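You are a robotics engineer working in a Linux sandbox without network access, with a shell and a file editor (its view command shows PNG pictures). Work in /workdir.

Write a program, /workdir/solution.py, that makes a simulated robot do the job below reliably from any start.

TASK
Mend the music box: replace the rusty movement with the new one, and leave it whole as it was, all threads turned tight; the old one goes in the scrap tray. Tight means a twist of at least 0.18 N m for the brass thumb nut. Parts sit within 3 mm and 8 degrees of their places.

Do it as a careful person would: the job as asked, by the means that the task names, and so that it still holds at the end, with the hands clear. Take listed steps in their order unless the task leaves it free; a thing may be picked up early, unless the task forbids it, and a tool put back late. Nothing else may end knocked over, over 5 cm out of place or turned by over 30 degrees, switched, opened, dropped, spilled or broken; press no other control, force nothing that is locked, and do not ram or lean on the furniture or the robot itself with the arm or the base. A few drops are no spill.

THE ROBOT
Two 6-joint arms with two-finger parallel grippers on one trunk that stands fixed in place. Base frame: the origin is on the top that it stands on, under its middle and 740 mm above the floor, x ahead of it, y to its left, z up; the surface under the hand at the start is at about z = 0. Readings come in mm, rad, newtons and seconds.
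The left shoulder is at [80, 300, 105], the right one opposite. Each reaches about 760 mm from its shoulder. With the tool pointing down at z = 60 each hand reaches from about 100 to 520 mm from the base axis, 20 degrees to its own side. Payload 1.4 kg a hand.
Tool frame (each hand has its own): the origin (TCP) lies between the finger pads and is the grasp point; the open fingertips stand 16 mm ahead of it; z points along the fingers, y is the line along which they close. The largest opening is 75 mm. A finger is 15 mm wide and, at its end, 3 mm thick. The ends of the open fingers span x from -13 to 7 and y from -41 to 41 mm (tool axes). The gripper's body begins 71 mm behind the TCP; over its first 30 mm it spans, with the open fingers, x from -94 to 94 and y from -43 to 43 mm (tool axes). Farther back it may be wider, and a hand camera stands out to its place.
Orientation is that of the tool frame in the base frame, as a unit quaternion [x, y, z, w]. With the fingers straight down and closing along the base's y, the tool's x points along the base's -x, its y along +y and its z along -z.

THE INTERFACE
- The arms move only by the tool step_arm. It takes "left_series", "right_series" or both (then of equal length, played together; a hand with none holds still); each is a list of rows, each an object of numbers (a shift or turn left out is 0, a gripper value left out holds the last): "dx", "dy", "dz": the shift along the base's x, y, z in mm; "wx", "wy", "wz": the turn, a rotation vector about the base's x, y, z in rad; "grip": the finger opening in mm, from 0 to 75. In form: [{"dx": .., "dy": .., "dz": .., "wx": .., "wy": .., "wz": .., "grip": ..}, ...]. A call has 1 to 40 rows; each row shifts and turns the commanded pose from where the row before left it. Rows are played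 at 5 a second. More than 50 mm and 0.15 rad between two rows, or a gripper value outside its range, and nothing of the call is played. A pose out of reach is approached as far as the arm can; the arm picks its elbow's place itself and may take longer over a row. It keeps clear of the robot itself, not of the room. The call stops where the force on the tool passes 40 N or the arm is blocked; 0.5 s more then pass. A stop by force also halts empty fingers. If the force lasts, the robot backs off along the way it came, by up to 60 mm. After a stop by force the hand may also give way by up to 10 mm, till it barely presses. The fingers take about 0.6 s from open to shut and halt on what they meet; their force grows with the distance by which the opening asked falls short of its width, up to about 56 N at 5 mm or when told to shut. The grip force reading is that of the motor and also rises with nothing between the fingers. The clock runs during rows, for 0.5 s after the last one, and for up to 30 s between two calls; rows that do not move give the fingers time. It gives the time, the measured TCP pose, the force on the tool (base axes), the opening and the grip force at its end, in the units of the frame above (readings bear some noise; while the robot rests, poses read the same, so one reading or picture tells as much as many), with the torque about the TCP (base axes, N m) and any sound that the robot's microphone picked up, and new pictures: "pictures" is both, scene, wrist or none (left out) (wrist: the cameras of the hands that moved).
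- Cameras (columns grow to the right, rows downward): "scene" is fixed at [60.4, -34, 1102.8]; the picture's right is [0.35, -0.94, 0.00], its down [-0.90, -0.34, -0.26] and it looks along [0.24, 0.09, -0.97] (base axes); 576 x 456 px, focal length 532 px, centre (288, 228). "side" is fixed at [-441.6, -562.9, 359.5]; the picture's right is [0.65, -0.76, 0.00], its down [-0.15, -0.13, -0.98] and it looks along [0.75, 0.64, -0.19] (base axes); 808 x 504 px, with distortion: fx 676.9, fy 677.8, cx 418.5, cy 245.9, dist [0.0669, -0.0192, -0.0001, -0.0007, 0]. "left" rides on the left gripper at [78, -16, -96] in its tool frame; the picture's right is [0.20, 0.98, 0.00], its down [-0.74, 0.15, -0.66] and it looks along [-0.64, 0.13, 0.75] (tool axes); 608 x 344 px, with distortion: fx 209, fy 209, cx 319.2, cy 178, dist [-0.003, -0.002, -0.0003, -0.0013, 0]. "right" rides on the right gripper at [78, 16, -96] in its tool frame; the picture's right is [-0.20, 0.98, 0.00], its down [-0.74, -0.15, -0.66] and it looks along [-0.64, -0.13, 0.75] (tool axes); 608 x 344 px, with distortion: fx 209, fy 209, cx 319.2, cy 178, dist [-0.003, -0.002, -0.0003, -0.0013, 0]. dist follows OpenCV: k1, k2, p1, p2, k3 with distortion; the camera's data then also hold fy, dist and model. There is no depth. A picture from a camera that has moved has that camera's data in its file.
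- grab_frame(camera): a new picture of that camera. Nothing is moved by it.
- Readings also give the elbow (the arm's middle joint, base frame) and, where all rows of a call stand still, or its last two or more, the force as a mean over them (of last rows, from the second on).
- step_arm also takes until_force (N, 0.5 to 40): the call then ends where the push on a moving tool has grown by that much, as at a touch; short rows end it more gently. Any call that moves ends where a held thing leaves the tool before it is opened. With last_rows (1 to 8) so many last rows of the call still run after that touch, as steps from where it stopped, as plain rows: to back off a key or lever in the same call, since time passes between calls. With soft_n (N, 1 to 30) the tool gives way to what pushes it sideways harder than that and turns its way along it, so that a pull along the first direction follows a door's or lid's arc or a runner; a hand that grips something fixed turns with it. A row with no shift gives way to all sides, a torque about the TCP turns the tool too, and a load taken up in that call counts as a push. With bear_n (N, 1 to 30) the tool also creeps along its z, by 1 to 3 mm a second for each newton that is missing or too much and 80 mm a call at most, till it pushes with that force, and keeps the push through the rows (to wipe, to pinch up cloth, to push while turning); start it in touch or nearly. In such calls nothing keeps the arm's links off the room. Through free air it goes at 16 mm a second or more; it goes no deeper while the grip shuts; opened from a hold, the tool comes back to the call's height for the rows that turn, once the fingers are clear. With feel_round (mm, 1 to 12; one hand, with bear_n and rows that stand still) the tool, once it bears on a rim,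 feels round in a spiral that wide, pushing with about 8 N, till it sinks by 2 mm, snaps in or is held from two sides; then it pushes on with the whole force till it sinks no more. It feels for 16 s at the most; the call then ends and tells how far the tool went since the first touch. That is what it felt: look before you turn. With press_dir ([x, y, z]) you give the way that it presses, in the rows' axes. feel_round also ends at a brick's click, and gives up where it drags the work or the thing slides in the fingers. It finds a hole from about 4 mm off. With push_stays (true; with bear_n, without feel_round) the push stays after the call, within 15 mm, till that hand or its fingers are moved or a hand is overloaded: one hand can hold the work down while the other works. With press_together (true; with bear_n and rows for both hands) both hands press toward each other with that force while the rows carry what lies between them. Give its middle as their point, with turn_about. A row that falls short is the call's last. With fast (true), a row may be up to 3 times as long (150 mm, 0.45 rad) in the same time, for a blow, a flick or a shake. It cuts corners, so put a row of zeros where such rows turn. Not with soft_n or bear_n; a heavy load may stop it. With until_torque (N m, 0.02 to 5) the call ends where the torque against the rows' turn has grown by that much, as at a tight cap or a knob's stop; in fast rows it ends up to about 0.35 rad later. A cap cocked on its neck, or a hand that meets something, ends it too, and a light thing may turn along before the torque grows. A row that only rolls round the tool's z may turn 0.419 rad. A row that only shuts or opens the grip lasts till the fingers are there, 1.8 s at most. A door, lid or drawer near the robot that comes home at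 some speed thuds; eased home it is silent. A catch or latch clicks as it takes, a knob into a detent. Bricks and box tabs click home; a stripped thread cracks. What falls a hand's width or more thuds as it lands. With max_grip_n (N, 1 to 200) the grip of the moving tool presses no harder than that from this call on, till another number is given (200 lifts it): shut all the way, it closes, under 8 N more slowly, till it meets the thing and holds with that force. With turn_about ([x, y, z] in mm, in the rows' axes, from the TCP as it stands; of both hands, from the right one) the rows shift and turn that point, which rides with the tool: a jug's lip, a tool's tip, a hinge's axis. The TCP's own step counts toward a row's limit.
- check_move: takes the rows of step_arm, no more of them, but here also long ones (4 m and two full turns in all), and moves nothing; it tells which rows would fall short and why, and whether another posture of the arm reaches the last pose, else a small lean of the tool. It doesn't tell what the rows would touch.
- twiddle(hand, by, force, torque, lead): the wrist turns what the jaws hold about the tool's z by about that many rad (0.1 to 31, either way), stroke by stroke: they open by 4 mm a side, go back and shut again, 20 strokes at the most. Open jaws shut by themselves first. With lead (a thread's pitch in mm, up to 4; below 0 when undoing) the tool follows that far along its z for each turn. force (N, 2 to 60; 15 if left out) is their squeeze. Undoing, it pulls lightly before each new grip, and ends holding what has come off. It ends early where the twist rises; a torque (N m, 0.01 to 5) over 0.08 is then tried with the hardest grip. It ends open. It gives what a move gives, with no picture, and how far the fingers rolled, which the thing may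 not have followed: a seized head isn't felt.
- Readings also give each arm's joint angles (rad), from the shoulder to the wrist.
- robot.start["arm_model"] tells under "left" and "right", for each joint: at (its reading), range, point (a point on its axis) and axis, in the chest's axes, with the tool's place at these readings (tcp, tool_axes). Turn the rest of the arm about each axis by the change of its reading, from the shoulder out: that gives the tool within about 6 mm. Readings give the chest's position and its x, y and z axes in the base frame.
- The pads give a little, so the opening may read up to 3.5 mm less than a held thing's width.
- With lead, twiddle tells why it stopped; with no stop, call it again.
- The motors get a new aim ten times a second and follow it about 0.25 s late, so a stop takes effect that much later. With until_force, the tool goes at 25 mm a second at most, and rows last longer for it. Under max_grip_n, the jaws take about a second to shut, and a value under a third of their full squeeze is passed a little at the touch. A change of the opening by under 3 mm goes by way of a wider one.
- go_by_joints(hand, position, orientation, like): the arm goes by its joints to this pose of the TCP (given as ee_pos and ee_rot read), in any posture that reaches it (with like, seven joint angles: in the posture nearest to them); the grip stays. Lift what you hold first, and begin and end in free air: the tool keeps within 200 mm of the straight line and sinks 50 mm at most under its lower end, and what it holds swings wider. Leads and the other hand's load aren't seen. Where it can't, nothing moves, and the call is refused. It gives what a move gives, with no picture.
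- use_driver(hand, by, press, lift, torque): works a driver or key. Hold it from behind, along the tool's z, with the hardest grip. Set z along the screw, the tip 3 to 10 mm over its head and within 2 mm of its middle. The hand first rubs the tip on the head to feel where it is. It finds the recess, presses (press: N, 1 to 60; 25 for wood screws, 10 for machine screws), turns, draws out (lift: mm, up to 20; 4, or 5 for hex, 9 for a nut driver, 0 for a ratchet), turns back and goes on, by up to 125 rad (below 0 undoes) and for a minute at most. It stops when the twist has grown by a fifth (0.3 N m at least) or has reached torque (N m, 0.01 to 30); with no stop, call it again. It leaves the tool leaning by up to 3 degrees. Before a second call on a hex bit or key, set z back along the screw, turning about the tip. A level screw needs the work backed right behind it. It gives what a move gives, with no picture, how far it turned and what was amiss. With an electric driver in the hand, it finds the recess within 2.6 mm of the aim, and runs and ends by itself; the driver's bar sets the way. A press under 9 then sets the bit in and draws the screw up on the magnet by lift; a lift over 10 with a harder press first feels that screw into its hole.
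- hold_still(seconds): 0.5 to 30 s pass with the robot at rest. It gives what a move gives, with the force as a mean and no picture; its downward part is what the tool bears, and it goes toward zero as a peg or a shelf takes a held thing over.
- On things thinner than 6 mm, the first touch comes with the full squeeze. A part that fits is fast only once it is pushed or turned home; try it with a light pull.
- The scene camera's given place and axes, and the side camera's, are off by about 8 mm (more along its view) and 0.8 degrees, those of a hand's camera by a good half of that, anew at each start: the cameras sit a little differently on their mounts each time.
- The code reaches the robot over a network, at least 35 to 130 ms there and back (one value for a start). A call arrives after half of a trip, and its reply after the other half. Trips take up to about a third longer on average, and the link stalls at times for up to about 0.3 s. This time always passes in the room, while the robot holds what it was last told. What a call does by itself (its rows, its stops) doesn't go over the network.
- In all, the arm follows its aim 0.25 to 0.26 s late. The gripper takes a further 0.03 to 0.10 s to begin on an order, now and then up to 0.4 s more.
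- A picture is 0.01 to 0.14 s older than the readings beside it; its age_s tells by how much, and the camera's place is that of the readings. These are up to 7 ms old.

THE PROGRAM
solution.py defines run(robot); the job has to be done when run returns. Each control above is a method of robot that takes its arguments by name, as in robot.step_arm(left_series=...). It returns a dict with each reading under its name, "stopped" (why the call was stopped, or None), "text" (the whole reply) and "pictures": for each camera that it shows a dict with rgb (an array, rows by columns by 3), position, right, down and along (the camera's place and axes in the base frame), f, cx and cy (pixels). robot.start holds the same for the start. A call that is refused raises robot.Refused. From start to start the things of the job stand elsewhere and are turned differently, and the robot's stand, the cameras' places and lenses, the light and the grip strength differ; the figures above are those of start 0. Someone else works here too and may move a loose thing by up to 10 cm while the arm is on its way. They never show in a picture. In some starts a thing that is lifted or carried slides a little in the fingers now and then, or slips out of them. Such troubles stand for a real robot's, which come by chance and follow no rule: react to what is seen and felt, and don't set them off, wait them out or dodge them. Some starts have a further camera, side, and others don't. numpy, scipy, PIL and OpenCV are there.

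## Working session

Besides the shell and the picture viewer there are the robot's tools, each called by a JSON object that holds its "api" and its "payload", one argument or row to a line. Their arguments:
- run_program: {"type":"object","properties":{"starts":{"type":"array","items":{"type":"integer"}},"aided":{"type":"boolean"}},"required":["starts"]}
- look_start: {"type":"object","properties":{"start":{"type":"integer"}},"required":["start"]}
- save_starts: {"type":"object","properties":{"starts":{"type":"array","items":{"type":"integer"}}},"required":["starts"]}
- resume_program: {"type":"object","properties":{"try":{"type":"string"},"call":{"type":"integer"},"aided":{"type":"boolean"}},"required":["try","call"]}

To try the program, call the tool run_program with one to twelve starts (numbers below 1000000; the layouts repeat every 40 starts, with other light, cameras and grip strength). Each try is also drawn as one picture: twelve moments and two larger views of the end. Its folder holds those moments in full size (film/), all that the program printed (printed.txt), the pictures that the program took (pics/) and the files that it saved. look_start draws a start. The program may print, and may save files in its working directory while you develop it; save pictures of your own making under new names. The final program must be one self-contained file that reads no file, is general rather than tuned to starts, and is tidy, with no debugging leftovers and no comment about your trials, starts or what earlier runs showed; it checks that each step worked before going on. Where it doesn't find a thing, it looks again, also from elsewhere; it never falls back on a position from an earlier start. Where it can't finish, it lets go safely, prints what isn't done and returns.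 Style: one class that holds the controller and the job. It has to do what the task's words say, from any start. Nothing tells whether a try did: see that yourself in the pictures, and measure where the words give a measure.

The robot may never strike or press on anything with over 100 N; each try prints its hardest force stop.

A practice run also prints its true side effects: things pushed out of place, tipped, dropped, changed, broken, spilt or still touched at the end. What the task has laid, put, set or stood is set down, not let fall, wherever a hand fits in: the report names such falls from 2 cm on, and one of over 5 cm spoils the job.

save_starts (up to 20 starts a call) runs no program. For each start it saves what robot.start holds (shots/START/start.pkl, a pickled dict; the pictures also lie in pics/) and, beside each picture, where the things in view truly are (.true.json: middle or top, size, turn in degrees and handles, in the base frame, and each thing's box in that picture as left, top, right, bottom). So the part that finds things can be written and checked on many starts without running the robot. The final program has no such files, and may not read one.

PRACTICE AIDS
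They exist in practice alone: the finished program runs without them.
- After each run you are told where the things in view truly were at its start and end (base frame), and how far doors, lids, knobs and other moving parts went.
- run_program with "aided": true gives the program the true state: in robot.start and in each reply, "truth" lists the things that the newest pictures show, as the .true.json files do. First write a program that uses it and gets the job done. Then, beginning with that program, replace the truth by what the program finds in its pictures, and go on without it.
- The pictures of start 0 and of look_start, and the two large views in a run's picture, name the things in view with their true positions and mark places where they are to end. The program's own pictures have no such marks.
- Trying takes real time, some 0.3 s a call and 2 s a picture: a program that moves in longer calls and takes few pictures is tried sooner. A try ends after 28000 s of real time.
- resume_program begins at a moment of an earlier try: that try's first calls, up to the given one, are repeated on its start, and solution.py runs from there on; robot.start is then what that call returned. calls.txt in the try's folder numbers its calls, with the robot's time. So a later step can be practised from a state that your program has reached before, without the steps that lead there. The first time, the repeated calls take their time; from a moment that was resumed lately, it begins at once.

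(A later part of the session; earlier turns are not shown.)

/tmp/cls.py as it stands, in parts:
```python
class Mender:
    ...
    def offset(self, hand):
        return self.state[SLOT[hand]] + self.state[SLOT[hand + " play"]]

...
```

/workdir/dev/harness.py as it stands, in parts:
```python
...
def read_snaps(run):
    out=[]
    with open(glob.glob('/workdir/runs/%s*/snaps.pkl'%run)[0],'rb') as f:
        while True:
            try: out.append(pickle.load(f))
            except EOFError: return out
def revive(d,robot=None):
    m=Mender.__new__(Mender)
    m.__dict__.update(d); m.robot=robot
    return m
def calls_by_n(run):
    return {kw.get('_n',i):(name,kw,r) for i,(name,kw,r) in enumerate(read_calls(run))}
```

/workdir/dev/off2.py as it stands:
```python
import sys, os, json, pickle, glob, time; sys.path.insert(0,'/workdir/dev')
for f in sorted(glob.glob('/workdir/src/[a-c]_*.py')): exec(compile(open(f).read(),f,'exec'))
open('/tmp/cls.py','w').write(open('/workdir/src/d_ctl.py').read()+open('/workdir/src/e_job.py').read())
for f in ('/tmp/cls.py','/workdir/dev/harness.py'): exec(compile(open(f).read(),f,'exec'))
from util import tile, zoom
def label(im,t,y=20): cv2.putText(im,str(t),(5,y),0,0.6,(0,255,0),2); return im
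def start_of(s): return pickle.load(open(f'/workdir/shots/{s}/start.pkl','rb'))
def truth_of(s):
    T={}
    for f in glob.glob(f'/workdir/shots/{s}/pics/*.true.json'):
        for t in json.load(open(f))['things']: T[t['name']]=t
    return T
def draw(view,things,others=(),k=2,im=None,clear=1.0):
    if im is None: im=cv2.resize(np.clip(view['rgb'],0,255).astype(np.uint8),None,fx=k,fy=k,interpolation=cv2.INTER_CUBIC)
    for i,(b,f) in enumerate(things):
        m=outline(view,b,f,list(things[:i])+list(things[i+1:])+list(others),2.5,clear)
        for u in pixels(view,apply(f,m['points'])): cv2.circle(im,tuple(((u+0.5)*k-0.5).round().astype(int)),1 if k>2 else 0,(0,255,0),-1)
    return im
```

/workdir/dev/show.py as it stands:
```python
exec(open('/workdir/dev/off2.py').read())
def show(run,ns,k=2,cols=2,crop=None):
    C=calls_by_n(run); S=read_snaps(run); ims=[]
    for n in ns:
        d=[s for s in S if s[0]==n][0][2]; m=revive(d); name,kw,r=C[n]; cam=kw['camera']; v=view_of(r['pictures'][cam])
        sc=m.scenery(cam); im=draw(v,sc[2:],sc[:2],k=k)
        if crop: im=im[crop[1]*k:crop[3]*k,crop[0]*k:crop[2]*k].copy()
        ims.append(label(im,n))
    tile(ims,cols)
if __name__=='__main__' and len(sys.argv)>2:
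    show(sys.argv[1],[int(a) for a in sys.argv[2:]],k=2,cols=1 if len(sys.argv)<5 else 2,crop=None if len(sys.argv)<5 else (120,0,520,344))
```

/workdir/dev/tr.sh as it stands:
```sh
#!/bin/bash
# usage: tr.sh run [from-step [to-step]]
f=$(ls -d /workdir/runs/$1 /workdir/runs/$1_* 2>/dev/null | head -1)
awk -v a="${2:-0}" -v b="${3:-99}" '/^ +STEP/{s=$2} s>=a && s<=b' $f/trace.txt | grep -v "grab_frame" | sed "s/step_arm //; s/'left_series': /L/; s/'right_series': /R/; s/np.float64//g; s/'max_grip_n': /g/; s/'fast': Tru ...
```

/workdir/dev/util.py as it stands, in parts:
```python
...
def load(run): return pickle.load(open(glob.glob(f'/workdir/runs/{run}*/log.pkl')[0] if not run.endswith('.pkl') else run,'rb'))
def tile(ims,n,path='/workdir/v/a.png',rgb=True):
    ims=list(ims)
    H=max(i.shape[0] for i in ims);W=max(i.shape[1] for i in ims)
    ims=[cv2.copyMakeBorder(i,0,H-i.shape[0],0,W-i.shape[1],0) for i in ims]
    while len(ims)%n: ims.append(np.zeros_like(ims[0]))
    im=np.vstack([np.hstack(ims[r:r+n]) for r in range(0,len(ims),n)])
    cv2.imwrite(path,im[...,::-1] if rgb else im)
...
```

```bash
cd /workdir; W=200 dev/tr.sh 017_start12 8 8 | sed -n 28,110p
```

```text
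    truth cover [([339.0, -22.0, 101.0], -90.0, 0, 97.0)] est [342.5 -27.5  98.4] -2 board [342.9 -25.2]
270 {R7} t 512.5 [340.5, -15.9, 117.8] F [1.2, 1.7, 0.5] T [-0.01, 0.03, -0.01] g 57.5 25.3 
271 {R7} t 514.5 [339.9, -17.7, 116.8] F [-2.6, -3.1, -2.1] T [0.03, 0.04, 0.04] g 57.5 25.8 
272 {R7} t 516.5 [340.2, -15.3, 116.5] F [1.1, 1.9, 1.0] T [-0.02, 0.03, 0.01] g 57.5 25.7 
273 {R7} t 518.4 [340.2, -16.3, 119.9] F [-0.8, 0.5, 1.0] T [-0.02, 0.05, -0.05] g 57.5 25.3 
    settled [0.34 2.88 0.44]
274 {R9} t 520.8 [339.5, -16.1, 105.3] F [0.9, 0.3, -0.8] T [0.04, 0.04, 0.01] g 57.5 26.0 
275 {R4} t 522.1 [339.9, -15.9, 96.0] F [3.3, 3.6, 1.7] T [-0.02, 0.01, 0.01] g 57.5 25.3 
    look board 0.55 case 0.79 cover 0.63 | tool [-1.1 -1.  95.3] held [-1.  -0.5 78.2] in hand [-0.5 -0.2 17.1] tilt 0.3
    truth cover [([339.0, -20.0, 81.0], -90.0, 0, 76.0)] est [342.  -25.8  78.2] -2 board [342.8 -25.2]
277 {R7} t 524.3 [339.8, -16.3, 93.0] F [-2.0, -2.3, -1.7] T [0.0, 0.06, -0.02] g 57.5 25.7 
278 {R7} t 526.3 [340.4, -16.4, 95.2] F [-2.5, -0.7, 0.0] T [0.06, 0.0, -0.03] g 57.5 25.7 
    settled [0.51 0.76 0.18]
    look board 0.59 new 0.16 cover 0.60 | tool [-0.5 -1.5 94.7] held [-0.3 -1.  77.6] in hand [-0.5 -0.2 17.1] tilt 0.2
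    truth cover [([339.0, -20.0, 81.0], -90.0, 1, 76.0)] est [342.6 -26.3  77.6] -2 board [342.8 -25.2]
    settled [0.53 1.05 0.2 ]
280 {R8} t 528.7 [340.0, -15.3, 85.1] F [0.8, 1.4, -0.4] T [-0.01, 0.03, 0.01] g 57.5 25.5 
281 {R6} t 530.4 [340.6, -15.1, 77.3] F [2.6, 2.5, 6.5] T [0.0, 0.15, 0.02] g 57.5 25.9 
282 {R5} t 532.0 [340.5, -15.2, 77.0] F [2.5, 4.2, 9.1] T [0.05, 0.11, 0.07] g 57.5 25.8 
283 {R2, g200} t 533.1 [340.0, -15.9, 77.7] F [-2.0, -2.1, -1.1] T [0.01, 0.0, -0.05] g 71.2 0.0 
284 {R4} t 534.5 [339.7, -15.9, 93.9] F [-1.8, -2.7, -2.3] T [0.03, -0.02, 0.01] g 71.2 0.1 
    look board 0.56 case 0.23 new 0.22 cover 0.74 | tool [-0.9 -1.  92.6]
286 {R2, g200} t 535.8 [339.8, -16.4, 94.5] F [-1.5, -3.4, -1.8] T [0.07, -0.03, -0.04] g 75.0 0.0 
287 {R6} t 537.5 [339.7, -16.6, 120.6] F [-4.0, -5.0, -2.3] T [0.07, -0.01, -0.03] g 75.0 0.2 
    RECOVERED cover
288 {R2, g200} t 538.5 [339.8, -16.9, 122.2] F [-2.5, -2.9, -2.9] T [-0.02, 0.0, 0.01] g 75.0 0.1 
289 {R6} t 540.3 [340.6, -15.9, 140.3] F [1.1, 1.5, -0.1] T [0.06, -0.01, 0.02] g 75.0 0.0 
    RECOVERED cover
290 {R2, g200} t 541.3 [340.2, -16.3, 141.5] F [-0.7, -1.3, -1.4] T [0.01, 0.02, -0.04] g 75.0 0.1 
291 {R6} t 543.0 [339.8, -17.1, 167.8] F [5.0, 5.0, 3.6] T [-0.03, 0.05, 0.01] g 75.0 0.1 
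    RECOVERED cover
292 {R2, g200} t 544.0 [339.8, -18.7, 167.4] F [-0.9, -1.8, -0.9] T [0.0, -0.01, -0.03] g 75.0 0.0 
293 {R6} t 545.8 [340.2, -18.8, 191.8] F [-2.0, -2.6, -3.4] T [0.04, -0.01, 0.04] g 75.0 0.1 
    RECOVERED cover
294 {R2, g200} t 546.7 [340.3, -18.9, 195.0] F [3.1, 3.8, 3.9] T [-0.05, 0.01, 0.0] g 75.0 0.0 
295 {R6} t 548.5 [340.7, -18.7, 218.7] F [-1.7, -2.0, -1.7] T [0.0, -0.03, 0.0] g 75.0 0.2 
    RECOVERED cover
296 {R2, g200} t 549.5 [340.9, -19.2, 218.7] F [-1.0, -1.3, -2.9] T [0.07, -0.01, 0.0] g 75.0 0.0 
297 {R6} t 551.3 [340.9, -20.0, 243.3] F [0.3, 1.7, -0.2] T [0.01, 0.03, 0.02] g 75.0 0.1 
    RECOVERED cover
298 {R2, g200} t 552.2 [340.5, -20.9, 244.6] F [-1.3, -1.9, -2.3] T [0.01, 0.02, 0.01] g 75.0 0.1 
299 {R6} t 554.0 [341.9, -19.9, 272.2] F [-2.0, -3.4, -3.1] T [0.04, -0.04, 0.01] g 75.0 0.1 
    RECOVERED cover
300 {R2, g200} t 555.0 [341.8, -20.6, 274.3] F [-2.3, -3.3, -5.0] T [0.04, -0.02, -0.02] g 75.0 0.0 
301 {R6} t 556.8 [342.2, -20.9, 299.2] F [-0.9, -2.4, -2.5] T [0.05, 0.01, 0.01] g 75.0 0.0 
    RECOVERED cover
302 {R2, g200} t 557.7 [342.3, -21.8, 301.1] F [-2.0, -2.4, -3.8] T [0.03, 0.02, 0.01] g 75.0 0.1 
303 {R6} t 559.5 [343.0, -22.5, 322.7] F [0.2, -1.8, -2.5] T [0.0, 0.03, 0.04] g 75.0 0.0 
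    RECOVERED cover
304 {R2, g200} t 560.5 [342.6, -24.0, 324.5] F [-1.1, -1.9, -4.0] T [0.03, -0.03, -0.04] g 75.0 0.0 
305 {R6} t 562.2 [342.8, -26.1, 349.3] F [2.8, 3.0, 4.5] T [0.04, 0.07, -0.01] g 75.0 0.1 
    RECOVERED cover
306 {R2, g200} t 563.2 [343.0, -27.3, 349.5] F [0.0, 0.2, 1.6] T [0.0, 0.0, -0.01] g 75.0 0.0 
307 {R6} t 565.0 [342.1, -27.9, 376.8] F [-0.5, -2.2, -3.2] T [0.03, -0.05, 0.02] g 75.0 0.0 
    RECOVERED cover
    FAILED Traceback (most recent call last):
  File "solution.py", line 1487, in develop
    try: step()
         ~~~~^^
  File "solution.py", line 1387, in <lambda>
    ("fit the cover", lambda: self.bring("cover", "board"))]
                              ~~~~~~~~~~^^^^^^^^^^^^^^^^^^
  File "solution.py", line 1252, in bring
    raise RuntimeError("the %s couldn't be moved" % name)
RuntimeError: the cover couldn't be moved
```

```bash
cd /workdir; python3 - <<'E'
import pickle,numpy as np
st=pickle.load(open('shots/0/start.pkl','rb'))
for h in ('left','right'):
    m=st['arm_model'][h]
    print(h); 
    for k,v in m.items(): print(' ',k,np.array(v).round(3).tolist())
E
head -c 2500 alltruth.txt; ls runs/017_start12; cat runs/017_start12/*.txt | tail -5 | cut -c1-300
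```

```text
left
  at [0.008, 0.442, 0.0, 1.324, 1.392, 1.565, 0.01]
  range [[-2.583, 3.019], [-1.536, 2.059], [0.0, 0.0], [0.035, 3.054], [-1.536, 1.536], [0.035, 3.107], [-2.059, 2.059]]
  point [[60.0, 300.0, -40.9], [80.0, 299.8, 0.0], [80.0, 299.8, 0.0], [192.9, 298.9, 238.7], [444.9, 296.9, 250.1], [483.2, 296.6, 175.4], [443.2, 296.8, 140.8]]
  axis [[0.0, 0.0, -1.0], [0.008, 1.0, 0.0], [0.0, 0.0, 0.0], [0.008, 1.0, 0.0], [0.008, 1.0, 0.0], [1.0, -0.008, -0.016], [0.016, 0.005, 1.0]]
--- 0 ['side', 'scene', 'right', 'left']
    blue parts mat (152.0, 32.0, 2.0) [100.0, 90.0, 5.0] -120.0 0 [0.0, 5.0]
    brass thumb nut (340.0, 113.0, 69.0) [26.0, 26.0, 14.0] -90.0 0 [62.0, 76.0]
    brass thumb nut (340.0, 247.0, 69.0) [26.0, 26.0, 14.0] -90.0 0 [62.0, 76.0]
    leaflet (591.0, 266.0, 133.0) [420.0, 193.0, 265.0] -101.0 0 [0.0, 265.0]
    music box case (340.0, 180.0, 44.0) [170.0, 78.0, 59.0] -90.0 0 [14.0, 73.0]
    music scrap (321.0, -104.0, 4.0) [124.0, 104.0] -74.0 None None
    new movement (175.0, 101.0, 40.0) [52.0, 44.0, 74.0] -65.0 6 [0.0, 80.0]
    pale wooden cover (340.0, 180.0, 58.0) [158.0, 58.0, 8.0] -90.0 0 [54.0, 62.0]
    pink ring cone (340.0, 180.0, 103.0) [24.0, 24.0, 55.0] -90.0 0 [76.0, 131.0]
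    scrap tray (321.0, -104.0, 11.0) [130.0, 110.0, 22.0] -74.0 0 [0.0, 22.0]
    silver ring dish (340.0, 180.0, 70.0) [54.0, 54.0, 12.0] -90.0 0 [63.0, 76.0]
--- 1 ['side', 'scene', 'right', 'left']
    blue parts mat (240.0, -80.0, 3.0) [100.0, 90.0, 5.0] -90.0 0 [0.0, 5.0]
    brass thumb nut (290.0, 63.0, 69.0) [26.0, 26.0, 14.0] -90.0 0 [62.0, 76.0]
    brass thumb nut (290.0, 197.0, 69.0) [26.0, 26.0, 14.0] -90.0 0 [62.0, 76.0]
    leaflet (567.0, 155.0, 133.0) [420.0, 193.0, 265.0] -88.0 0 [0.0, 265.0]
    music box case (290.0, 130.0, 44.0) [170.0, 78.0, 59.0] -90.0 0 [14.0, 73.0]
    music scrap (357.0, -147.0, 4.0) [124.0, 104.0] -92.0 None None
    new movement (396.0, 172.0, 37.0) [52.0, 44.0, 74.0] 34.0 0 [0.0, 74.0]
    pale wooden cover (290.0, 130.0, 58.0) [158.0, 58.0, 8.0] -90.0 0 [54.0, 62.0]
    pink ring cone (290.0, 130.0, 103.0) [24.0, 24.0, 55.0] -90.0 0 [76.0, 131.0]
    scrap tray (357.0, -147.0, 11.0) [130.0, 110.0, 22.0] -92.0 0 [0.0, 22.0]
    silver ring dish (290.0, 130.0, 70.0) [54.0, 54.0, 12.0] -90.0 0 [63.0, 76.0]
--- 2 ['side', 'scene', 'right', 'left']
    blue parts mat (84.0, -165.0, 2.0) [100.0, 90.0, 5.0] -72.0 0 [0.0, 5.0]
    brass thumb nut (240.0, -37.0, 69.0) [26.0, 26.0, 14.0] -90.0 0 [62.0, 76.0]
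    brass thumb nut (240.0, 97.0, 69.0) [26.0, 26.0, 14.0] -90.0 0 [62.0, 76.0]
    leaflet (502.0, 27.0, 133.0) [420.0, 193.0, 265.0] -89.0 0 [0.0, 265.0]
    music box case (240.0, 30.0, 44.0) [170.0, 78.0, 59.0] -90.0 0 [14.0, 73.0]
    music scrap (268.0, -186.0, 4.0) [124.0, 104.0] -111.0 None None
    new movement (73.0, -122.0, 42.0) [52.0, 44.0, 74.0] -89.0 0 [5.0, 79.0]
    pale wooden cover (240.0, 30.0, 58.0) [158.0, 58.0, 8.0] -90.0 0 [54.0, 62.0]
    pink ring cone (24calls.pkl
calls.txt
film
film.png
pics
printed.txt
snaps.pkl
solution.py
trace.txt
                              ~~~~~~~~~~^^^^^^^^^^^^^^^^^^
  File "solution.py", line 1252, in bring
    raise RuntimeError("the %s couldn't be moved" % name)
RuntimeError: the cover couldn't be moved
Traceback (most recent call last):
  File "<stdin>", line 6, in <module>
numpy._core._exceptions._UFuncOutputCastingError: Cannot cast ufunc 'multiply' output from dtype('float64') to dtype('bool') with casting rule 'same_kind'
```

```bash
cd /workdir; export OMP_NUM_THREADS=1 OPENBLAS_NUM_THREADS=1; cat > /tmp/a.py <<'E'
exec(open('/workdir/dev/show.py').read().split("if __name__")[0])
C=calls_by_n('017_start12')
ims=[]
for n in (206,242,276,285):
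    name,kw,r=C[n]; im=np.asarray(r['pictures'][kw['camera']]['rgb'])
    ims.append(label(cv2.resize(im[0:344,104:504],None,fx=2,fy=2,interpolation=cv2.INTER_CUBIC),n))
tile(ims,2)
E
python3 /tmp/a.py; cat dev/util.py
```

```text
import pickle, numpy as np, cv2, sys, glob, json
sys.path.insert(0,'/workdir/dev')
from base import *
def load(run): return pickle.load(open(glob.glob(f'/workdir/runs/{run}*/log.pkl')[0] if not run.endswith('.pkl') else run,'rb'))
def tile(ims,n,path='/workdir/v/a.png',rgb=True):
    ims=list(ims)
    H=max(i.shape[0] for i in ims);W=max(i.shape[1] for i in ims)
    ims=[cv2.copyMakeBorder(i,0,H-i.shape[0],0,W-i.shape[1],0) for i in ims]
    while len(ims)%n: ims.append(np.zeros_like(ims[0]))
    im=np.vstack([np.hstack(ims[r:r+n]) for r in range(0,len(ims),n)])
    cv2.imwrite(path,im[...,::-1] if rgb else im)
def zoom(im,c,k,size,grid=0):
    w,h=size
    M=np.array([[k,0,w/2-k*c[0]],[0,k,h/2-k*c[1]]],float); o=cv2.warpAffine(np.ascontiguousarray(im),M,(w,h),flags=cv2.INTER_CUBIC)
    if grid:
        for u in range(0,900,grid):
            X_=int(round(k*u+M[0,2])); Y_=int(round(k*u+M[1,2]))
            if 0<=X_<w: cv2.line(o,(X_,0),(X_,8),(0,255,255)); cv2.putText(o,str(u),(X_+2,18),0,0.4,(0,255,255))
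            if 0<=Y_<h: cv2.line(o,(0,Y_),(8,Y_),(0,255,255)); cv2.putText(o,str(u),(10,Y_+4),0,0.4,(0,255,255))
    return o
def proj(p,P):
    R=np.array([p['right'],p['down'],p['along']]); d=(np.atleast_2d(P)-p['position'])@R.T
    return np.c_[p['cx']+p['f']*d[:,0]/d[:,2],p['cy']+p['f']*d[:,1]/d[:,2]]
```

View /workdir/v/a.png

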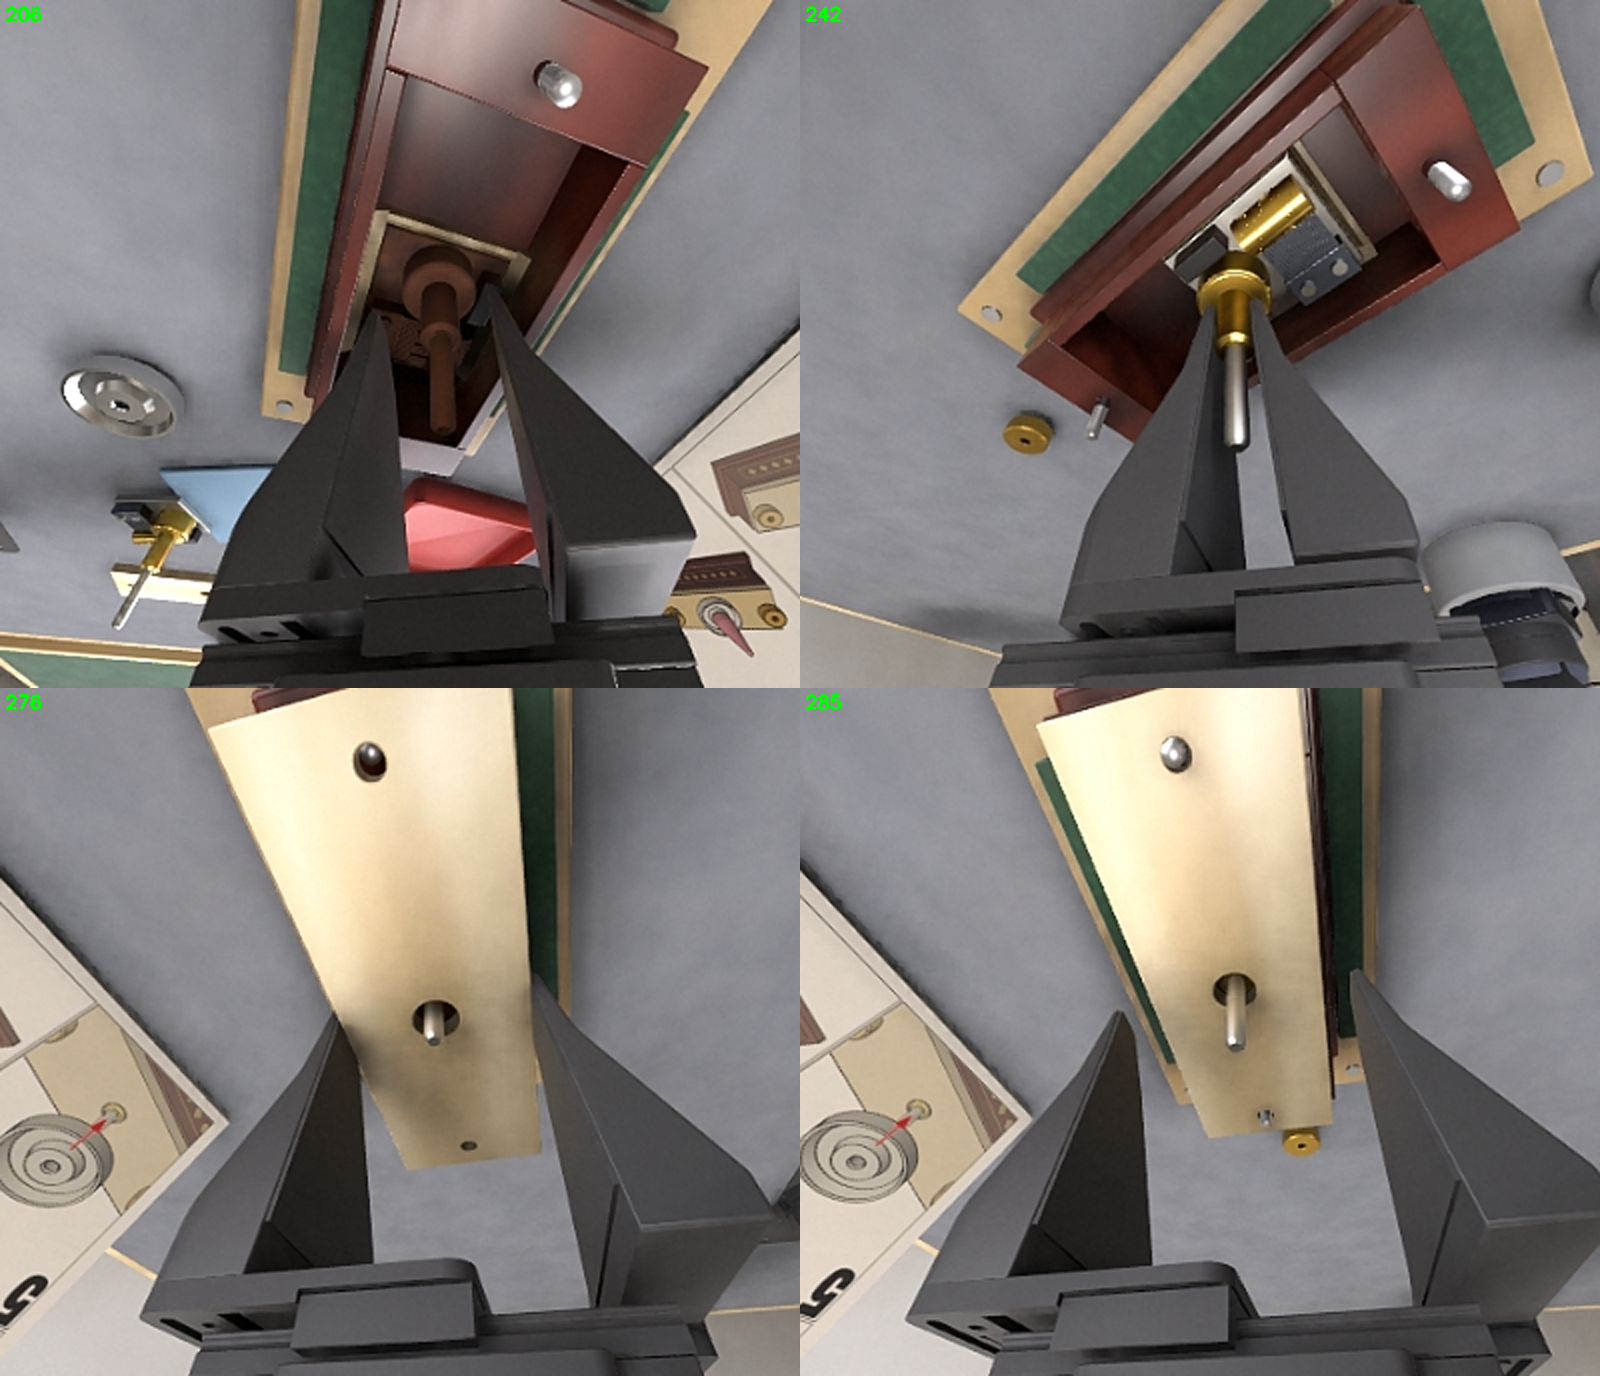

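```bash
cd /workdir; export OMP_NUM_THREADS=1 OPENBLAS_NUM_THREADS=1; cat > /tmp/a.py <<'E'
exec(open('/workdir/dev/show.py').read().split("if __name__")[0])
for run in ('017_start12','017_start9','017_start0','017_start2','017_start17'):
    C=calls_by_n(run); S=read_snaps(run); a=[s[0] for s in S if s[1]=='step 8'][0]; b=([s[0] for s in S if s[1]=='step 9']+[10**5])[0]
    print(run,a,b)
    for n in sorted(C):
        name,kw,r=C[n]
        if a-1<=n<=b and name=='grab_frame':
            T={t['name']:t for t in r.get('truth',[])}
            print(n,*[(k[:6],T[k]['centre'],T[k]['yaw'],T[k].get('tilt'),T[k]['foot_top_z']) for k in ('pale wooden cover','music box case','new movement') if k in T])
E
python3 /tmp/a.py; W=200 dev/tr.sh 017_start9 8 8 | tail -75 | head -42
```

```text
017_start12 252 100000
252 ('pale w', [246.0, -424.0, 4.0], -180.0, 0, [0.0, 8.0]) ('music ', [340.0, -21.0, 44.0], -90.0, 0, [14.0, 73.0]) ('new mo', [339.0, -34.0, 59.0], -90.0, 0, [22.0, 96.0])
254 ('pale w', [246.0, -424.0, 4.0], -180.0, 0, [0.0, 8.0]) ('music ', [340.0, -21.0, 44.0], -90.0, 0, [14.0, 73.0]) ('new mo', [339.0, -34.0, 59.0], -90.0, 0, [22.0, 96.0])
256 ('pale w', [246.0, -424.0, 4.0], -180.0, 0, [0.0, 8.0]) ('music ', [340.0, -21.0, 44.0], -90.0, 0, [14.0, 73.0]) ('new mo', [339.0, -34.0, 59.0], -90.0, 0, [22.0, 96.0])
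260 ('pale w', [246.0, -424.0, 21.0], -180.0, 0, [17.0, 25.0]) ('music ', [340.0, -21.0, 44.0], -90.0, 0, [14.0, 73.0]) ('new mo', [339.0, -34.0, 59.0], -90.0, 0, [22.0, 96.0])
262 ('pale w', [335.0, -20.0, 112.0], -90.0, 0, [107.0, 116.0]) ('music ', [340.0, -21.0, 44.0], -90.0, 0, [14.0, 73.0]) ('new mo', [339.0, -34.0, 59.0], -90.0, 0, [22.0, 96.0])
264 ('pale w', [337.0, -21.0, 105.0], -90.0, 1, [100.0, 110.0]) ('music ', [340.0, -21.0, 44.0], -90.0, 0, [14.0, 73.0]) ('new mo', [339.0, -34.0, 59.0], -90.0, 0, [22.0, 96.0])
269 ('pale w', [339.0, -22.0, 101.0], -90.0, 0, [97.0, 106.0]) ('music ', [340.0, -21.0, 44.0], -90.0, 0, [14.0, 73.0]) ('new mo', [339.0, -34.0, 59.0], -90.0, 0, [22.0, 96.0])
276 ('pale w', [339.0, -20.0, 81.0], -90.0, 0, [76.0, 86.0]) ('music ', [340.0, -21.0, 44.0], -90.0, 0, [14.0, 73.0]) ('new mo', [339.0, -34.0, 59.0], -90.0, 0, [22.0, 96.0])
279 ('pale w', [339.0, -20.0, 81.0], -90.0, 1, [76.0, 86.0]) ('music ', [340.0, -21.0, 44.0], -90.0, 0, [14.0, 73.0]) ('new mo', [339.0, -34.0, 59.0], -90.0, 0, [22.0, 96.0])
285 ('pale w', [340.0, -20.0, 63.0], -90.0, 0, [59.0, 67.0]) ('music ', [340.0, -21.0, 44.0], -90.0, 0, [14.0, 73.0]) ('new mo', [339.0, -34.0, 59.0], -90.0, 0, [22.0, 96.0])
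017_start9 247 100000
247 ('pale w', [251.0, 163.0, 4.0], -135.0, 0, [0.0, 8.0]) ('music ', [340.0, -20.0, 44.0], -90.0, 0, [14.0, 73.0]) ('new mo', [341.0, -34.0, 59.0], -89.0, 0, [22.0, 96.0])
254 ('pale w', [251.0, 163.0, 4.0], -135.0, 0, [0.0, 8.0]) ('music ', [340.0, -20.0, 44.0], -90.0, 0, [14.0, 73.0]) ('new mo', [341.0, -34.0, 59.0], -89.0, 0, [22.0, 96.0])
256 ('pale w', [251.0, 163.0, 4.0], -135.0, 0, [0.0, 8.0]) ('music ', [340.0, -20.0, 44.0], -90.0, 0, [14.0, 73.0]) ('new mo', [341.0, -34.0, 59.0], -89.0, 0, [22.0, 96.0])
259 ('pale w', [249.0, 165.0, 23.0], -135.0, 0, [18.0, 27.0]) ('music ', [340.0, -20.0, 44.0], -90.0, 0, [14.0, 73.0]) ('new mo', [341.0, -34.0, 59.0], -89.0, 0, [22.0, 96.0])
261 ('pale w', [352.0, -32.0, 106.0], -89.0, 4, [96.0, 116.0]) ('music ', [340.0, -20.0, 44.0], -90.0, 0, [14.0, 73.0]) ('new mo', [341.0, -34.0, 59.0], -89.0, 0, [22.0, 96.0])
263 ('pale w', [348.0, -30.0, 101.0], -89.0, 2, [93.0, 108.0]) ('music ', [340.0, -20.0, 44.0], -90.0, 0, [14.0, 73.0]) ('new mo', [340.0, -34.0, 59.0], -89.0, 0, [22.0, 96.0])
268 ('pale w', [346.0, -29.0, 101.0], -90.0, 2, [94.0, 108.0]) ('music ', [340.0, -20.0, 44.0], -90.0, 0, [14.0, 73.0]) ('new mo', [341.0, -33.0, 59.0], -89.0, 0, [22.0, 96.0])
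275 ('pale w', [333.0, -11.0, 85.0], -89.0, 4, [76.0, 94.0]) ('music ', [340.0, -20.0, 44.0], -90.0, 0, [14.0, 73.0]) ('new mo', [338.0, -29.0, 62.0], -90.0, 6, [22.0, 103.0])
280 ('pale w', [334.0, -14.0, 82.0], -90.0, 2, [74.0, 89.0]) ('music ', [340.0, -20.0, 44.0], -90.0, 0, [14.0, 73.0]) ('new mo', [339.0, -31.0, 61.0], -90.0, 3, [22.0, 99.0])
290 ('pale w', [339.0, -20.0, 61.0], -90.0, 2, [54.0, 67.0]) ('music ', [340.0, -20.0, 44.0], -90.0, 0, [14.0, 73.0]) ('new mo', [340.0, -33.0, 59.0], -90.0, 0, [22.0, 96.0])
017_start0 218 254
218 ('pale w', [239.0, 472.0, 4.0], 68.0, 0, [0.0, 8.0]) ('music ', [340.0, 180.0, 44.0], -90.0, 0, [14.0, 73.0]) ('new mo', [340.0, 167.0, 59.0], -90.0, 0, [22.0, 96.0])
221 ('pale w', [239.0, 472.0, 4.0], 68.0, 0, [0.0, 8.0]) ('music ', [340.0, 180.0, 44.0], -90.0, 0, [14.0, 73.0]) ('new mo', [340.0, 167.0, 59.0], -90.0, 0, [22.0, 96.0])
223 ('pale w', [239.0, 472.0, 4.0], 68.0, 0, [0.0, 8.0]) ('music ', [340.0, 180.0, 44.0], -90.0, 0, [14.0, 73.0]) ('new mo', [340.0, 167.0, 59.0], -90.0, 0, [22.0, 96.0])
227 ('pale w', [241.0, 473.0, 24.0], 68.0, 0, [20.0, 28.0]) ('music ', [340.0, 180.0, 44.0], -90.0, 0, [14.0, 73.0]) ('new mo', [340.0, 167.0, 59.0], -90.0, 0, [22.0, 96.0])
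229 ('pale w', [340.0, 180.0, 117.0], -90.0, 1, [112.0, 122.0]) ('music ', [340.0, 180.0, 44.0], -90.0, 0, [14.0, 73.0]) ('new mo', [340.0, 167.0, 59.0], -90.0, 0, [22.0, 96.0])
231 ('pale w', [339.0, 182.0, 105.0], -90.0, 1, [100.0, 110.0]) ('music ', [340.0, 180.0, 44.0], -90.0, 0, [14.0, 73.0]) ('new mo', [340.0, 167.0, 59.0], -90.0, 0, [22.0, 96.0])
236 ('pale w', [340.0, 179.0, 104.0], -90.0, 1, [99.0, 109.0]) ('music ', [340.0, 180.0, 44.0], -90.0, 0, [14.0, 73.0]) ('new mo', [340.0, 167.0, 59.0], -90.0, 0, [22.0, 96.0])
241 ('pale w', [341.0, 179.0, 85.0], -90.0, 1, [80.0, 89.0]) ('music ', [340.0, 180.0, 44.0], -90.0, 0, [14.0, 73.0]) ('new mo', [340.0, 167.0, 59.0], -90.0, 0, [22.0, 96.0])
244 ('pale w', [340.0, 179.0, 80.0], -91.0, 1, [76.0, 85.0]) ('music ', [340.0, 180.0, 44.0], -90.0, 0, [14.0, 73.0]) ('new mo', [340.0, 167.0, 59.0], -90.0, 0, [22.0, 96.0])
254 ('pale w', [339.0, 179.0, 58.0], -90.0, 0, [54.0, 62.0]) ('music ', [340.0, 180.0, 44.0], -90.0, 0, [14.0, 73.0]) ('new mo', [340.0, 167.0, 59.0], -90.0, 0, [22.0, 96.0])
267 {L7} t 532.4 [337.6, -49.7, 121.3] F [-2.8, 2.8, -3.2] T [-0.36, -0.25, 0.0] g 57.5 22.5 
    settled [10.7  -1.97  2.58]
    look board 0.48 cover 0.79 | tool [  6.8  -8.7 114.5] held [ 7.2 -9.8 97.6] in hand [-0.4  0.1 16.9] tilt 2.5
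    truth cover [([346.0, -29.0, 101.0], -90.0, 2, 94.0)] est [342.2 -14.1  97.6] 3 board [334.5  -4.7]
269 {L7} t 534.5 [338.9, -51.9, 120.6] F [-2.5, 3.4, -0.8] T [-0.4, -0.27, 0.03] g 57.5 23.2 
270 {L7} t 536.5 [338.8, -52.1, 120.8] F [-2.3, 3.7, -2.5] T [-0.41, -0.31, -0.06] g 57.5 23.0 
271 {L7} t 538.5 [334.6, -48.5, 120.1] F [-1.9, 2.7, -0.3] T [-0.38, -0.26, 0.02] g 57.5 23.4 
272 {L7} t 540.4 [339.2, -49.5, 120.7] F [-4.3, 5.7, -4.1] T [-0.45, -0.33, 0.04] g 57.5 22.9 
    settled [11.54 -2.41  2.55]
273 {L9} t 542.8 [327.6, -38.4, 113.0] F [2.8, -3.1, -1.7] T [-0.35, -0.22, -0.07] g 57.5 23.1 
274 {L4} t 544.1 [324.8, -31.5, 103.5] F [3.1, -5.5, 0.6] T [-0.17, -0.07, 0.01] g 57.5 23.2 
    look board 0.49 cover 0.70 | tool [-6.3  9.4 98.9] held [-6.8  9.6 81.8] in hand [-0.5  0.2 17.1] tilt 3.5
    truth cover [([333.0, -11.0, 85.0], -89.0, 4, 76.0)] est [327.2   4.4  81.7] 4 board [334.5  -4.8]
276 {L7} t 546.3 [320.6, -25.3, 101.4] F [2.4, -4.1, 2.3] T [0.05, 0.03, 0.0] g 57.5 22.9 
277 {L7} t 548.3 [321.7, -29.1, 100.4] F [-0.2, 0.2, 1.0] T [0.0, -0.02, 0.02] g 57.5 23.2 
278 {L7} t 550.2 [324.4, -30.8, 100.9] F [0.3, -1.0, 0.7] T [0.01, -0.04, 0.03] g 57.5 23.4 
279 {L7} t 552.2 [326.8, -34.6, 99.4] F [-1.3, 0.4, -0.8] T [0.03, 0.0, 0.06] g 57.5 23.2 
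    settled [7.99 0.69 2.17]
    look board 0.48 cover 0.71 | tool [-5.1  6.6 94.9] held [-5.4  6.5 77.8] in hand [-0.5  0.2 17.1] tilt 2.4
    truth cover [([334.0, -14.0, 82.0], -90.0, 2, 74.0)] est [328.8   1.4  77.7] 3 board [334.5  -4.8]
281 {L7} t 554.4 [329.0, -36.6, 100.9] F [-0.8, 0.0, 1.4] T [-0.01, -0.02, 0.08] g 57.5 22.7 
282 {L7} t 556.4 [330.2, -38.9, 98.1] F [0.8, -1.0, 1.1] T [0.01, -0.01, 0.02] g 57.5 23.2 
283 {L7} t 558.3 [330.9, -39.9, 98.8] F [-2.8, 2.0, -1.9] T [-0.01, -0.02, -0.02] g 57.5 22.7 
284 {L7} t 560.3 [331.0, -41.2, 99.2] F [-0.3, -1.1, 1.4] T [0.02, 0.03, 0.05] g 57.5 22.5 
    settled [1.05 0.1  0.44]
285 {L7} t 562.2 [333.2, -42.0, 91.7] F [2.6, -3.9, 1.0] T [0.01, -0.02, 0.04] g 57.5 22.7 
286 {L6} t 564.0 [333.8, -42.7, 82.2] F [1.9, -4.8, 3.2] T [0.17, 0.05, 0.02] g 57.5 23.0 
287 {L5} t 565.6 [333.7, -42.7, 81.8] F [2.6, -5.3, 6.7] T [0.15, 0.12, 0.03] g 57.5 23.0 
288 {L2, g200} t 566.7 [331.4, -39.8, 82.7] F [-0.3, 0.2, -0.8] T [-0.04, -0.04, 0.0] g 71.2 0.1 
289 {L4} t 568.1 [327.4, -32.7, 102.4] F [-3.5, 4.0, -1.5] T [0.0, 0.01, 0.05] g 71.2 0.1 
    look board 0.49 case 0.44 new 0.29 cover 0.60 | tool [-5.   8.7 97.5]
291 {L2, g200} t 569.4 [326.1, -29.6, 104.6] F [-1.9, 1.4, -2.0] T [-0.04, -0.02, 0.04] g 75.0 0.1 
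292 {L6} t 571.2 [338.2, -47.6, 131.1] F [-3.2, 5.3, -3.7] T [-0.42, -0.33, -0.01] g 75.0 0.1 
    RECOVERED cover
293 {L2, g200} t 572.2 [341.3, -51.0, 135.9] F [0.0, 0.4, -1.1] T [-0.13, -0.14, 0.02] g 75.0 0.0 
294 {L6} t 573.9 [343.7, -54.3, 157.7] F [-1.7, 0.9, -2.6] T [-0.26, -0.23, -0.02] g 75.0 0.0 
    RECOVERED cover
295 {L2, g200} t 574.9 [346.2, -56.5, 162.5] F [-3.2, 3.8, -3.4] T [-0.2, -0.17, -0.01] g 75.0 0.1 
296 {L6} t 576.8 [351.0, -64.0, 191.4] F [-6.0, 8.6, -7.4] T [-0.36, -0.27, -0.03] g 75.0 0.0 
    RECOVERED cover
297 {L2, g200} t 577.8 [353.5, -66.5, 191.9] F [-0.3, 0.5, -1.6] T [-0.13, -0.1, 0.04] g 75.0 0.0 
298 {L6} t 579.5 [356.5, -71.5, 222.4] F [-3.8, 5.7, -6.0] T [-0.4, -0.23, -0.03] g 75.0 0.1 Traceback (most recent call last):
  File "/tmp/a.py", line 3, in <module>
    C=calls_by_n(run); S=read_snaps(run); a=[s[0] for s in S if s[1]=='step 8'][0]; b=([s[0] for s in S if s[1]=='step 9']+[10**5])[0]
                                            ~~~~~~~~~~~~~~~~~~~~~~~~~~~~~~~~~~~^^^
IndexError: list index out of range
```

```bash
cd /workdir; export OMP_NUM_THREADS=1 OPENBLAS_NUM_THREADS=1; cat > /tmp/a.py <<'E'
exec(open('/workdir/dev/show.py').read().split("if __name__")[0])
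np.set_printoptions(precision=3)
run='017_start9'
C=calls_by_n(run); S=read_snaps(run)
for n in range(258,300):
    name,kw,r=C[n]
    if name=='step_arm': print(n,r['left_joint angles'],r['left_wrist_torque'],r['left_ft_force'],[l for l in r['text'].split('\n') if not l.startswith(('left_','right_','t:','chest'))][:3])
for n,tag,d in S:
    if n in (261,268,275): m=revive(d); print(n,m.offset('left'),m.sag['left'],m.drag['left'],m.arms['left']['range'][3],m.joints['left'])
E
python3 /tmp/a.py | cut -c1-330
```

```text
258 [0.885, -0.166, 0.0, 2.314, 0.888, 1.578, -1.492] [0.0, -0.04, -0.01] [0.2, -0.9, -2.0] ["left joints allow a turn about the tool's z of: [0.524, -3.84]"]
260 [0.955, 0.747, 0.0, 0.778, 1.429, 1.567, -0.632] [-0.32, -0.25, -0.03] [-3.1, 4.1, -3.8] ["left joints allow a turn about the tool's z of: [1.396, -0.175]"]
262 [0.963, 0.752, 0.0, 0.798, 1.433, 1.578, -0.627] [-0.26, -0.14, -0.02] [-0.3, 1.2, 0.0] ["left joints allow a turn about the tool's z of: [1.396, -2.793]"]
264 [0.963, 0.74, 0.0, 0.82, 1.431, 1.569, -0.628] [-0.19, -0.16, 0.05] [-4.2, 4.5, -1.1] ["left joints allow a turn about the tool's z of: [1.396, -2.793]"]
265 [0.963, 0.747, 0.0, 0.805, 1.433, 1.574, -0.623] [-0.26, -0.18, 0.01] [0.1, -0.8, 1.9] ["left joints allow a turn about the tool's z of: [1.396, -2.793]"]
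266 [0.962, 0.744, 0.0, 0.812, 1.433, 1.573, -0.63] [-0.33, -0.26, 0.04] [-2.9, 2.1, -0.3] ["left joints allow a turn about the tool's z of: [1.396, -0.349]"]
267 [0.96, 0.745, 0.0, 0.806, 1.431, 1.574, -0.63] [-0.36, -0.25, 0.0] [-2.8, 2.8, -3.2] ["left joints allow a turn about the tool's z of: [1.396, -0.175]"]
269 [0.96, 0.752, 0.0, 0.794, 1.429, 1.571, -0.632] [-0.4, -0.27, 0.03] [-2.5, 3.4, -0.8] ["left joints allow a turn about the tool's z of: [1.396, -0.175]"]
270 [0.96, 0.754, 0.0, 0.792, 1.431, 1.574, -0.625] [-0.41, -0.31, -0.06] [-2.3, 3.7, -2.5] ["left joints allow a turn about the tool's z of: [1.396, -0.175]"]
271 [0.962, 0.74, 0.0, 0.817, 1.433, 1.569, -0.628] [-0.38, -0.26, 0.02] [-1.9, 2.7, -0.3] ["left joints allow a turn about the tool's z of: [1.396, -0.349]"]
272 [0.955, 0.749, 0.0, 0.803, 1.431, 1.571, -0.63] [-0.45, -0.33, 0.04] [-4.3, 5.7, -4.1] ["left joints allow a turn about the tool's z of: [1.396, -0.175]"]
273 [0.962, 0.726, 0.0, 0.873, 1.442, 1.571, -0.628] [-0.35, -0.22, -0.07] [2.8, -3.1, -1.7] ["left joints allow a turn about the tool's z of: [1.396, -0.349]"]
274 [0.958, 0.728, 0.0, 0.911, 1.442, 1.571, -0.628] [-0.17, -0.07, 0.01] [3.1, -5.5, 0.6] ["left joints allow a turn about the tool's z of: [1.396, -2.793]"]
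276 [0.958, 0.707, 0.0, 0.958, 1.435, 1.571, -0.635] [0.05, 0.03, 0.0] [2.4, -4.1, 2.3] ["left joints allow a turn about the tool's z of: [1.396, -2.793]"]
277 [0.962, 0.703, 0.0, 0.963, 1.414, 1.573, -0.628] [0.0, -0.02, 0.02] [-0.2, 0.2, 1.0] ["left joints allow a turn about the tool's z of: [1.396, -2.793]"]
278 [0.958, 0.7, 0.0, 0.965, 1.4, 1.573, -0.632] [0.01, -0.04, 0.03] [0.3, -1.0, 0.7] ["left joints allow a turn about the tool's z of: [1.396, -2.793]"]
279 [0.958, 0.714, 0.0, 0.949, 1.395, 1.571, -0.632] [0.03, 0.0, 0.06] [-1.3, 0.4, -0.8] ["left joints allow a turn about the tool's z of: [1.396, -2.793]"]
281 [0.956, 0.698, 0.0, 0.967, 1.368, 1.567, -0.635] [-0.01, -0.02, 0.08] [-0.8, 0.0, 1.4] ["left joints allow a turn about the tool's z of: [1.396, -2.793]"]
282 [0.956, 0.712, 0.0, 0.955, 1.368, 1.567, -0.635] [0.01, -0.01, 0.02] [0.8, -1.0, 1.1] ["left joints allow a turn about the tool's z of: [1.396, -2.793]"]
283 [0.958, 0.702, 0.0, 0.972, 1.349, 1.573, -0.635] [-0.01, -0.02, -0.02] [-2.8, 2.0, -1.9] ["left joints allow a turn about the tool's z of: [1.396, -2.793]"]
284 [0.96, 0.707, 0.0, 0.96, 1.354, 1.576, -0.63] [0.02, 0.03, 0.05] [-0.3, -1.1, 1.4] ["left joints allow a turn about the tool's z of: [1.396, -2.793]"]
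285 [0.955, 0.703, 0.0, 0.995, 1.314, 1.567, -0.632] [0.01, -0.02, 0.04] [2.6, -3.9, 1.0] ["left joints allow a turn about the tool's z of: [1.396, -2.793]"]
286 [0.955, 0.686, 0.0, 1.059, 1.253, 1.567, -0.63] [0.17, 0.05, 0.02] [1.9, -4.8, 3.2] ["left joints allow a turn about the tool's z of: [1.396, -2.793]"]
287 [0.955, 0.679, 0.0, 1.075, 1.239, 1.567, -0.63] [0.15, 0.12, 0.03] [2.6, -5.3, 6.7] ["left joints allow a turn about the tool's z of: [1.396, -2.793]"]
288 [0.956, 0.677, 0.0, 1.073, 1.257, 1.569, -0.63] [-0.04, -0.04, 0.0] [-0.3, 0.2, -0.8] ["left joints allow a turn about the tool's z of: [1.396, -2.793]"]
289 [0.953, 0.688, 0.0, 0.979, 1.375, 1.566, -0.632] [0.0, 0.01, 0.05] [-3.5, 4.0, -1.5] ["left joints allow a turn about the tool's z of: [1.396, -2.793]"]
291 [0.951, 0.688, 0.0, 0.97, 1.395, 1.566, -0.632] [-0.04, -0.02, 0.04] [-1.9, 1.4, -2.0] ["left joints allow a turn about the tool's z of: [1.396, -2.793]"]
292 [0.951, 0.719, 0.0, 0.808, 1.433, 1.564, -0.634] [-0.42, -0.33, -0.01] [-3.2, 5.3, -3.7] ["left joints allow a turn about the tool's z of: [1.396, -0.175]"]
293 [0.951, 0.721, 0.0, 0.787, 1.429, 1.566, -0.634] [-0.13, -0.14, 0.02] [0.0, 0.4, -1.1] ["left joints allow a turn about the tool's z of: [1.396, -2.793]"]
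294 [0.953, 0.695, 0.0, 0.749, 1.433, 1.569, -0.632] [-0.26, -0.23, -0.02] [-1.7, 0.9, -2.6] ["left joints allow a turn about the tool's z of: [1.396, -0.349]"]
295 [0.951, 0.691, 0.0, 0.735, 1.426, 1.567, -0.634] [-0.2, -0.17, -0.01] [-3.2, 3.8, -3.4] ["left joints allow a turn about the tool's z of: [1.396, -2.793]"]
296 [0.953, 0.675, 0.0, 0.658, 1.428, 1.573, -0.632] [-0.36, -0.27, -0.03] [-6.0, 8.6, -7.4] ["left joints allow a turn about the tool's z of: [1.396, -0.175]"]
297 [0.951, 0.679, 0.0, 0.648, 1.421, 1.569, -0.635] [-0.13, -0.1, 0.04] [-0.3, 0.5, -1.6] ["left joints allow a turn about the tool's z of: [1.396, -2.793]"]
298 [0.955, 0.658, 0.0, 0.578, 1.417, 1.576, -0.635] [-0.4, -0.23, -0.03] [-3.8, 5.7, -6.0] ["left joints allow a turn about the tool's z of: [1.396, -0.175]"]
299 [0.951, 0.658, 0.0, 0.586, 1.417, 1.574, -0.635] [-0.08, -0.06, -0.04] [-0.6, 0.4, -2.3] ["left joints allow a turn about the tool's z of: [1.396, -0.524]"]
261 [-0.064  0.01   0.016  0.09  -0.006  0.017] [ 0.002  0.016 -0.019  0.015  0.002  0.005] [0.005 0.013 0.006 0.005 0.002 0.004] [-1.536  1.536] [ 0.955  0.742  0.784  1.426  1.567 -0.632]
268 [-0.063  0.009  0.017  0.091 -0.01   0.014] [ 0.003  0.025 -0.047  0.075 -0.003  0.002] [0.004 0.014 0.002 0.002 0.003 0.005] [-1.536  1.536] [ 0.96   0.744  0.807  1.431  1.575 -0.63 ]
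275 [-0.064  0.01   0.016  0.09  -0.011  0.015] [ 0.004  0.011 -0.03   0.111  0.001  0.003] [0.004 0.013 0.005 0.004 0.002 0.004] [-1.536  1.536] [ 0.958  0.726  0.913  1.44   1.571 -0.628]
```

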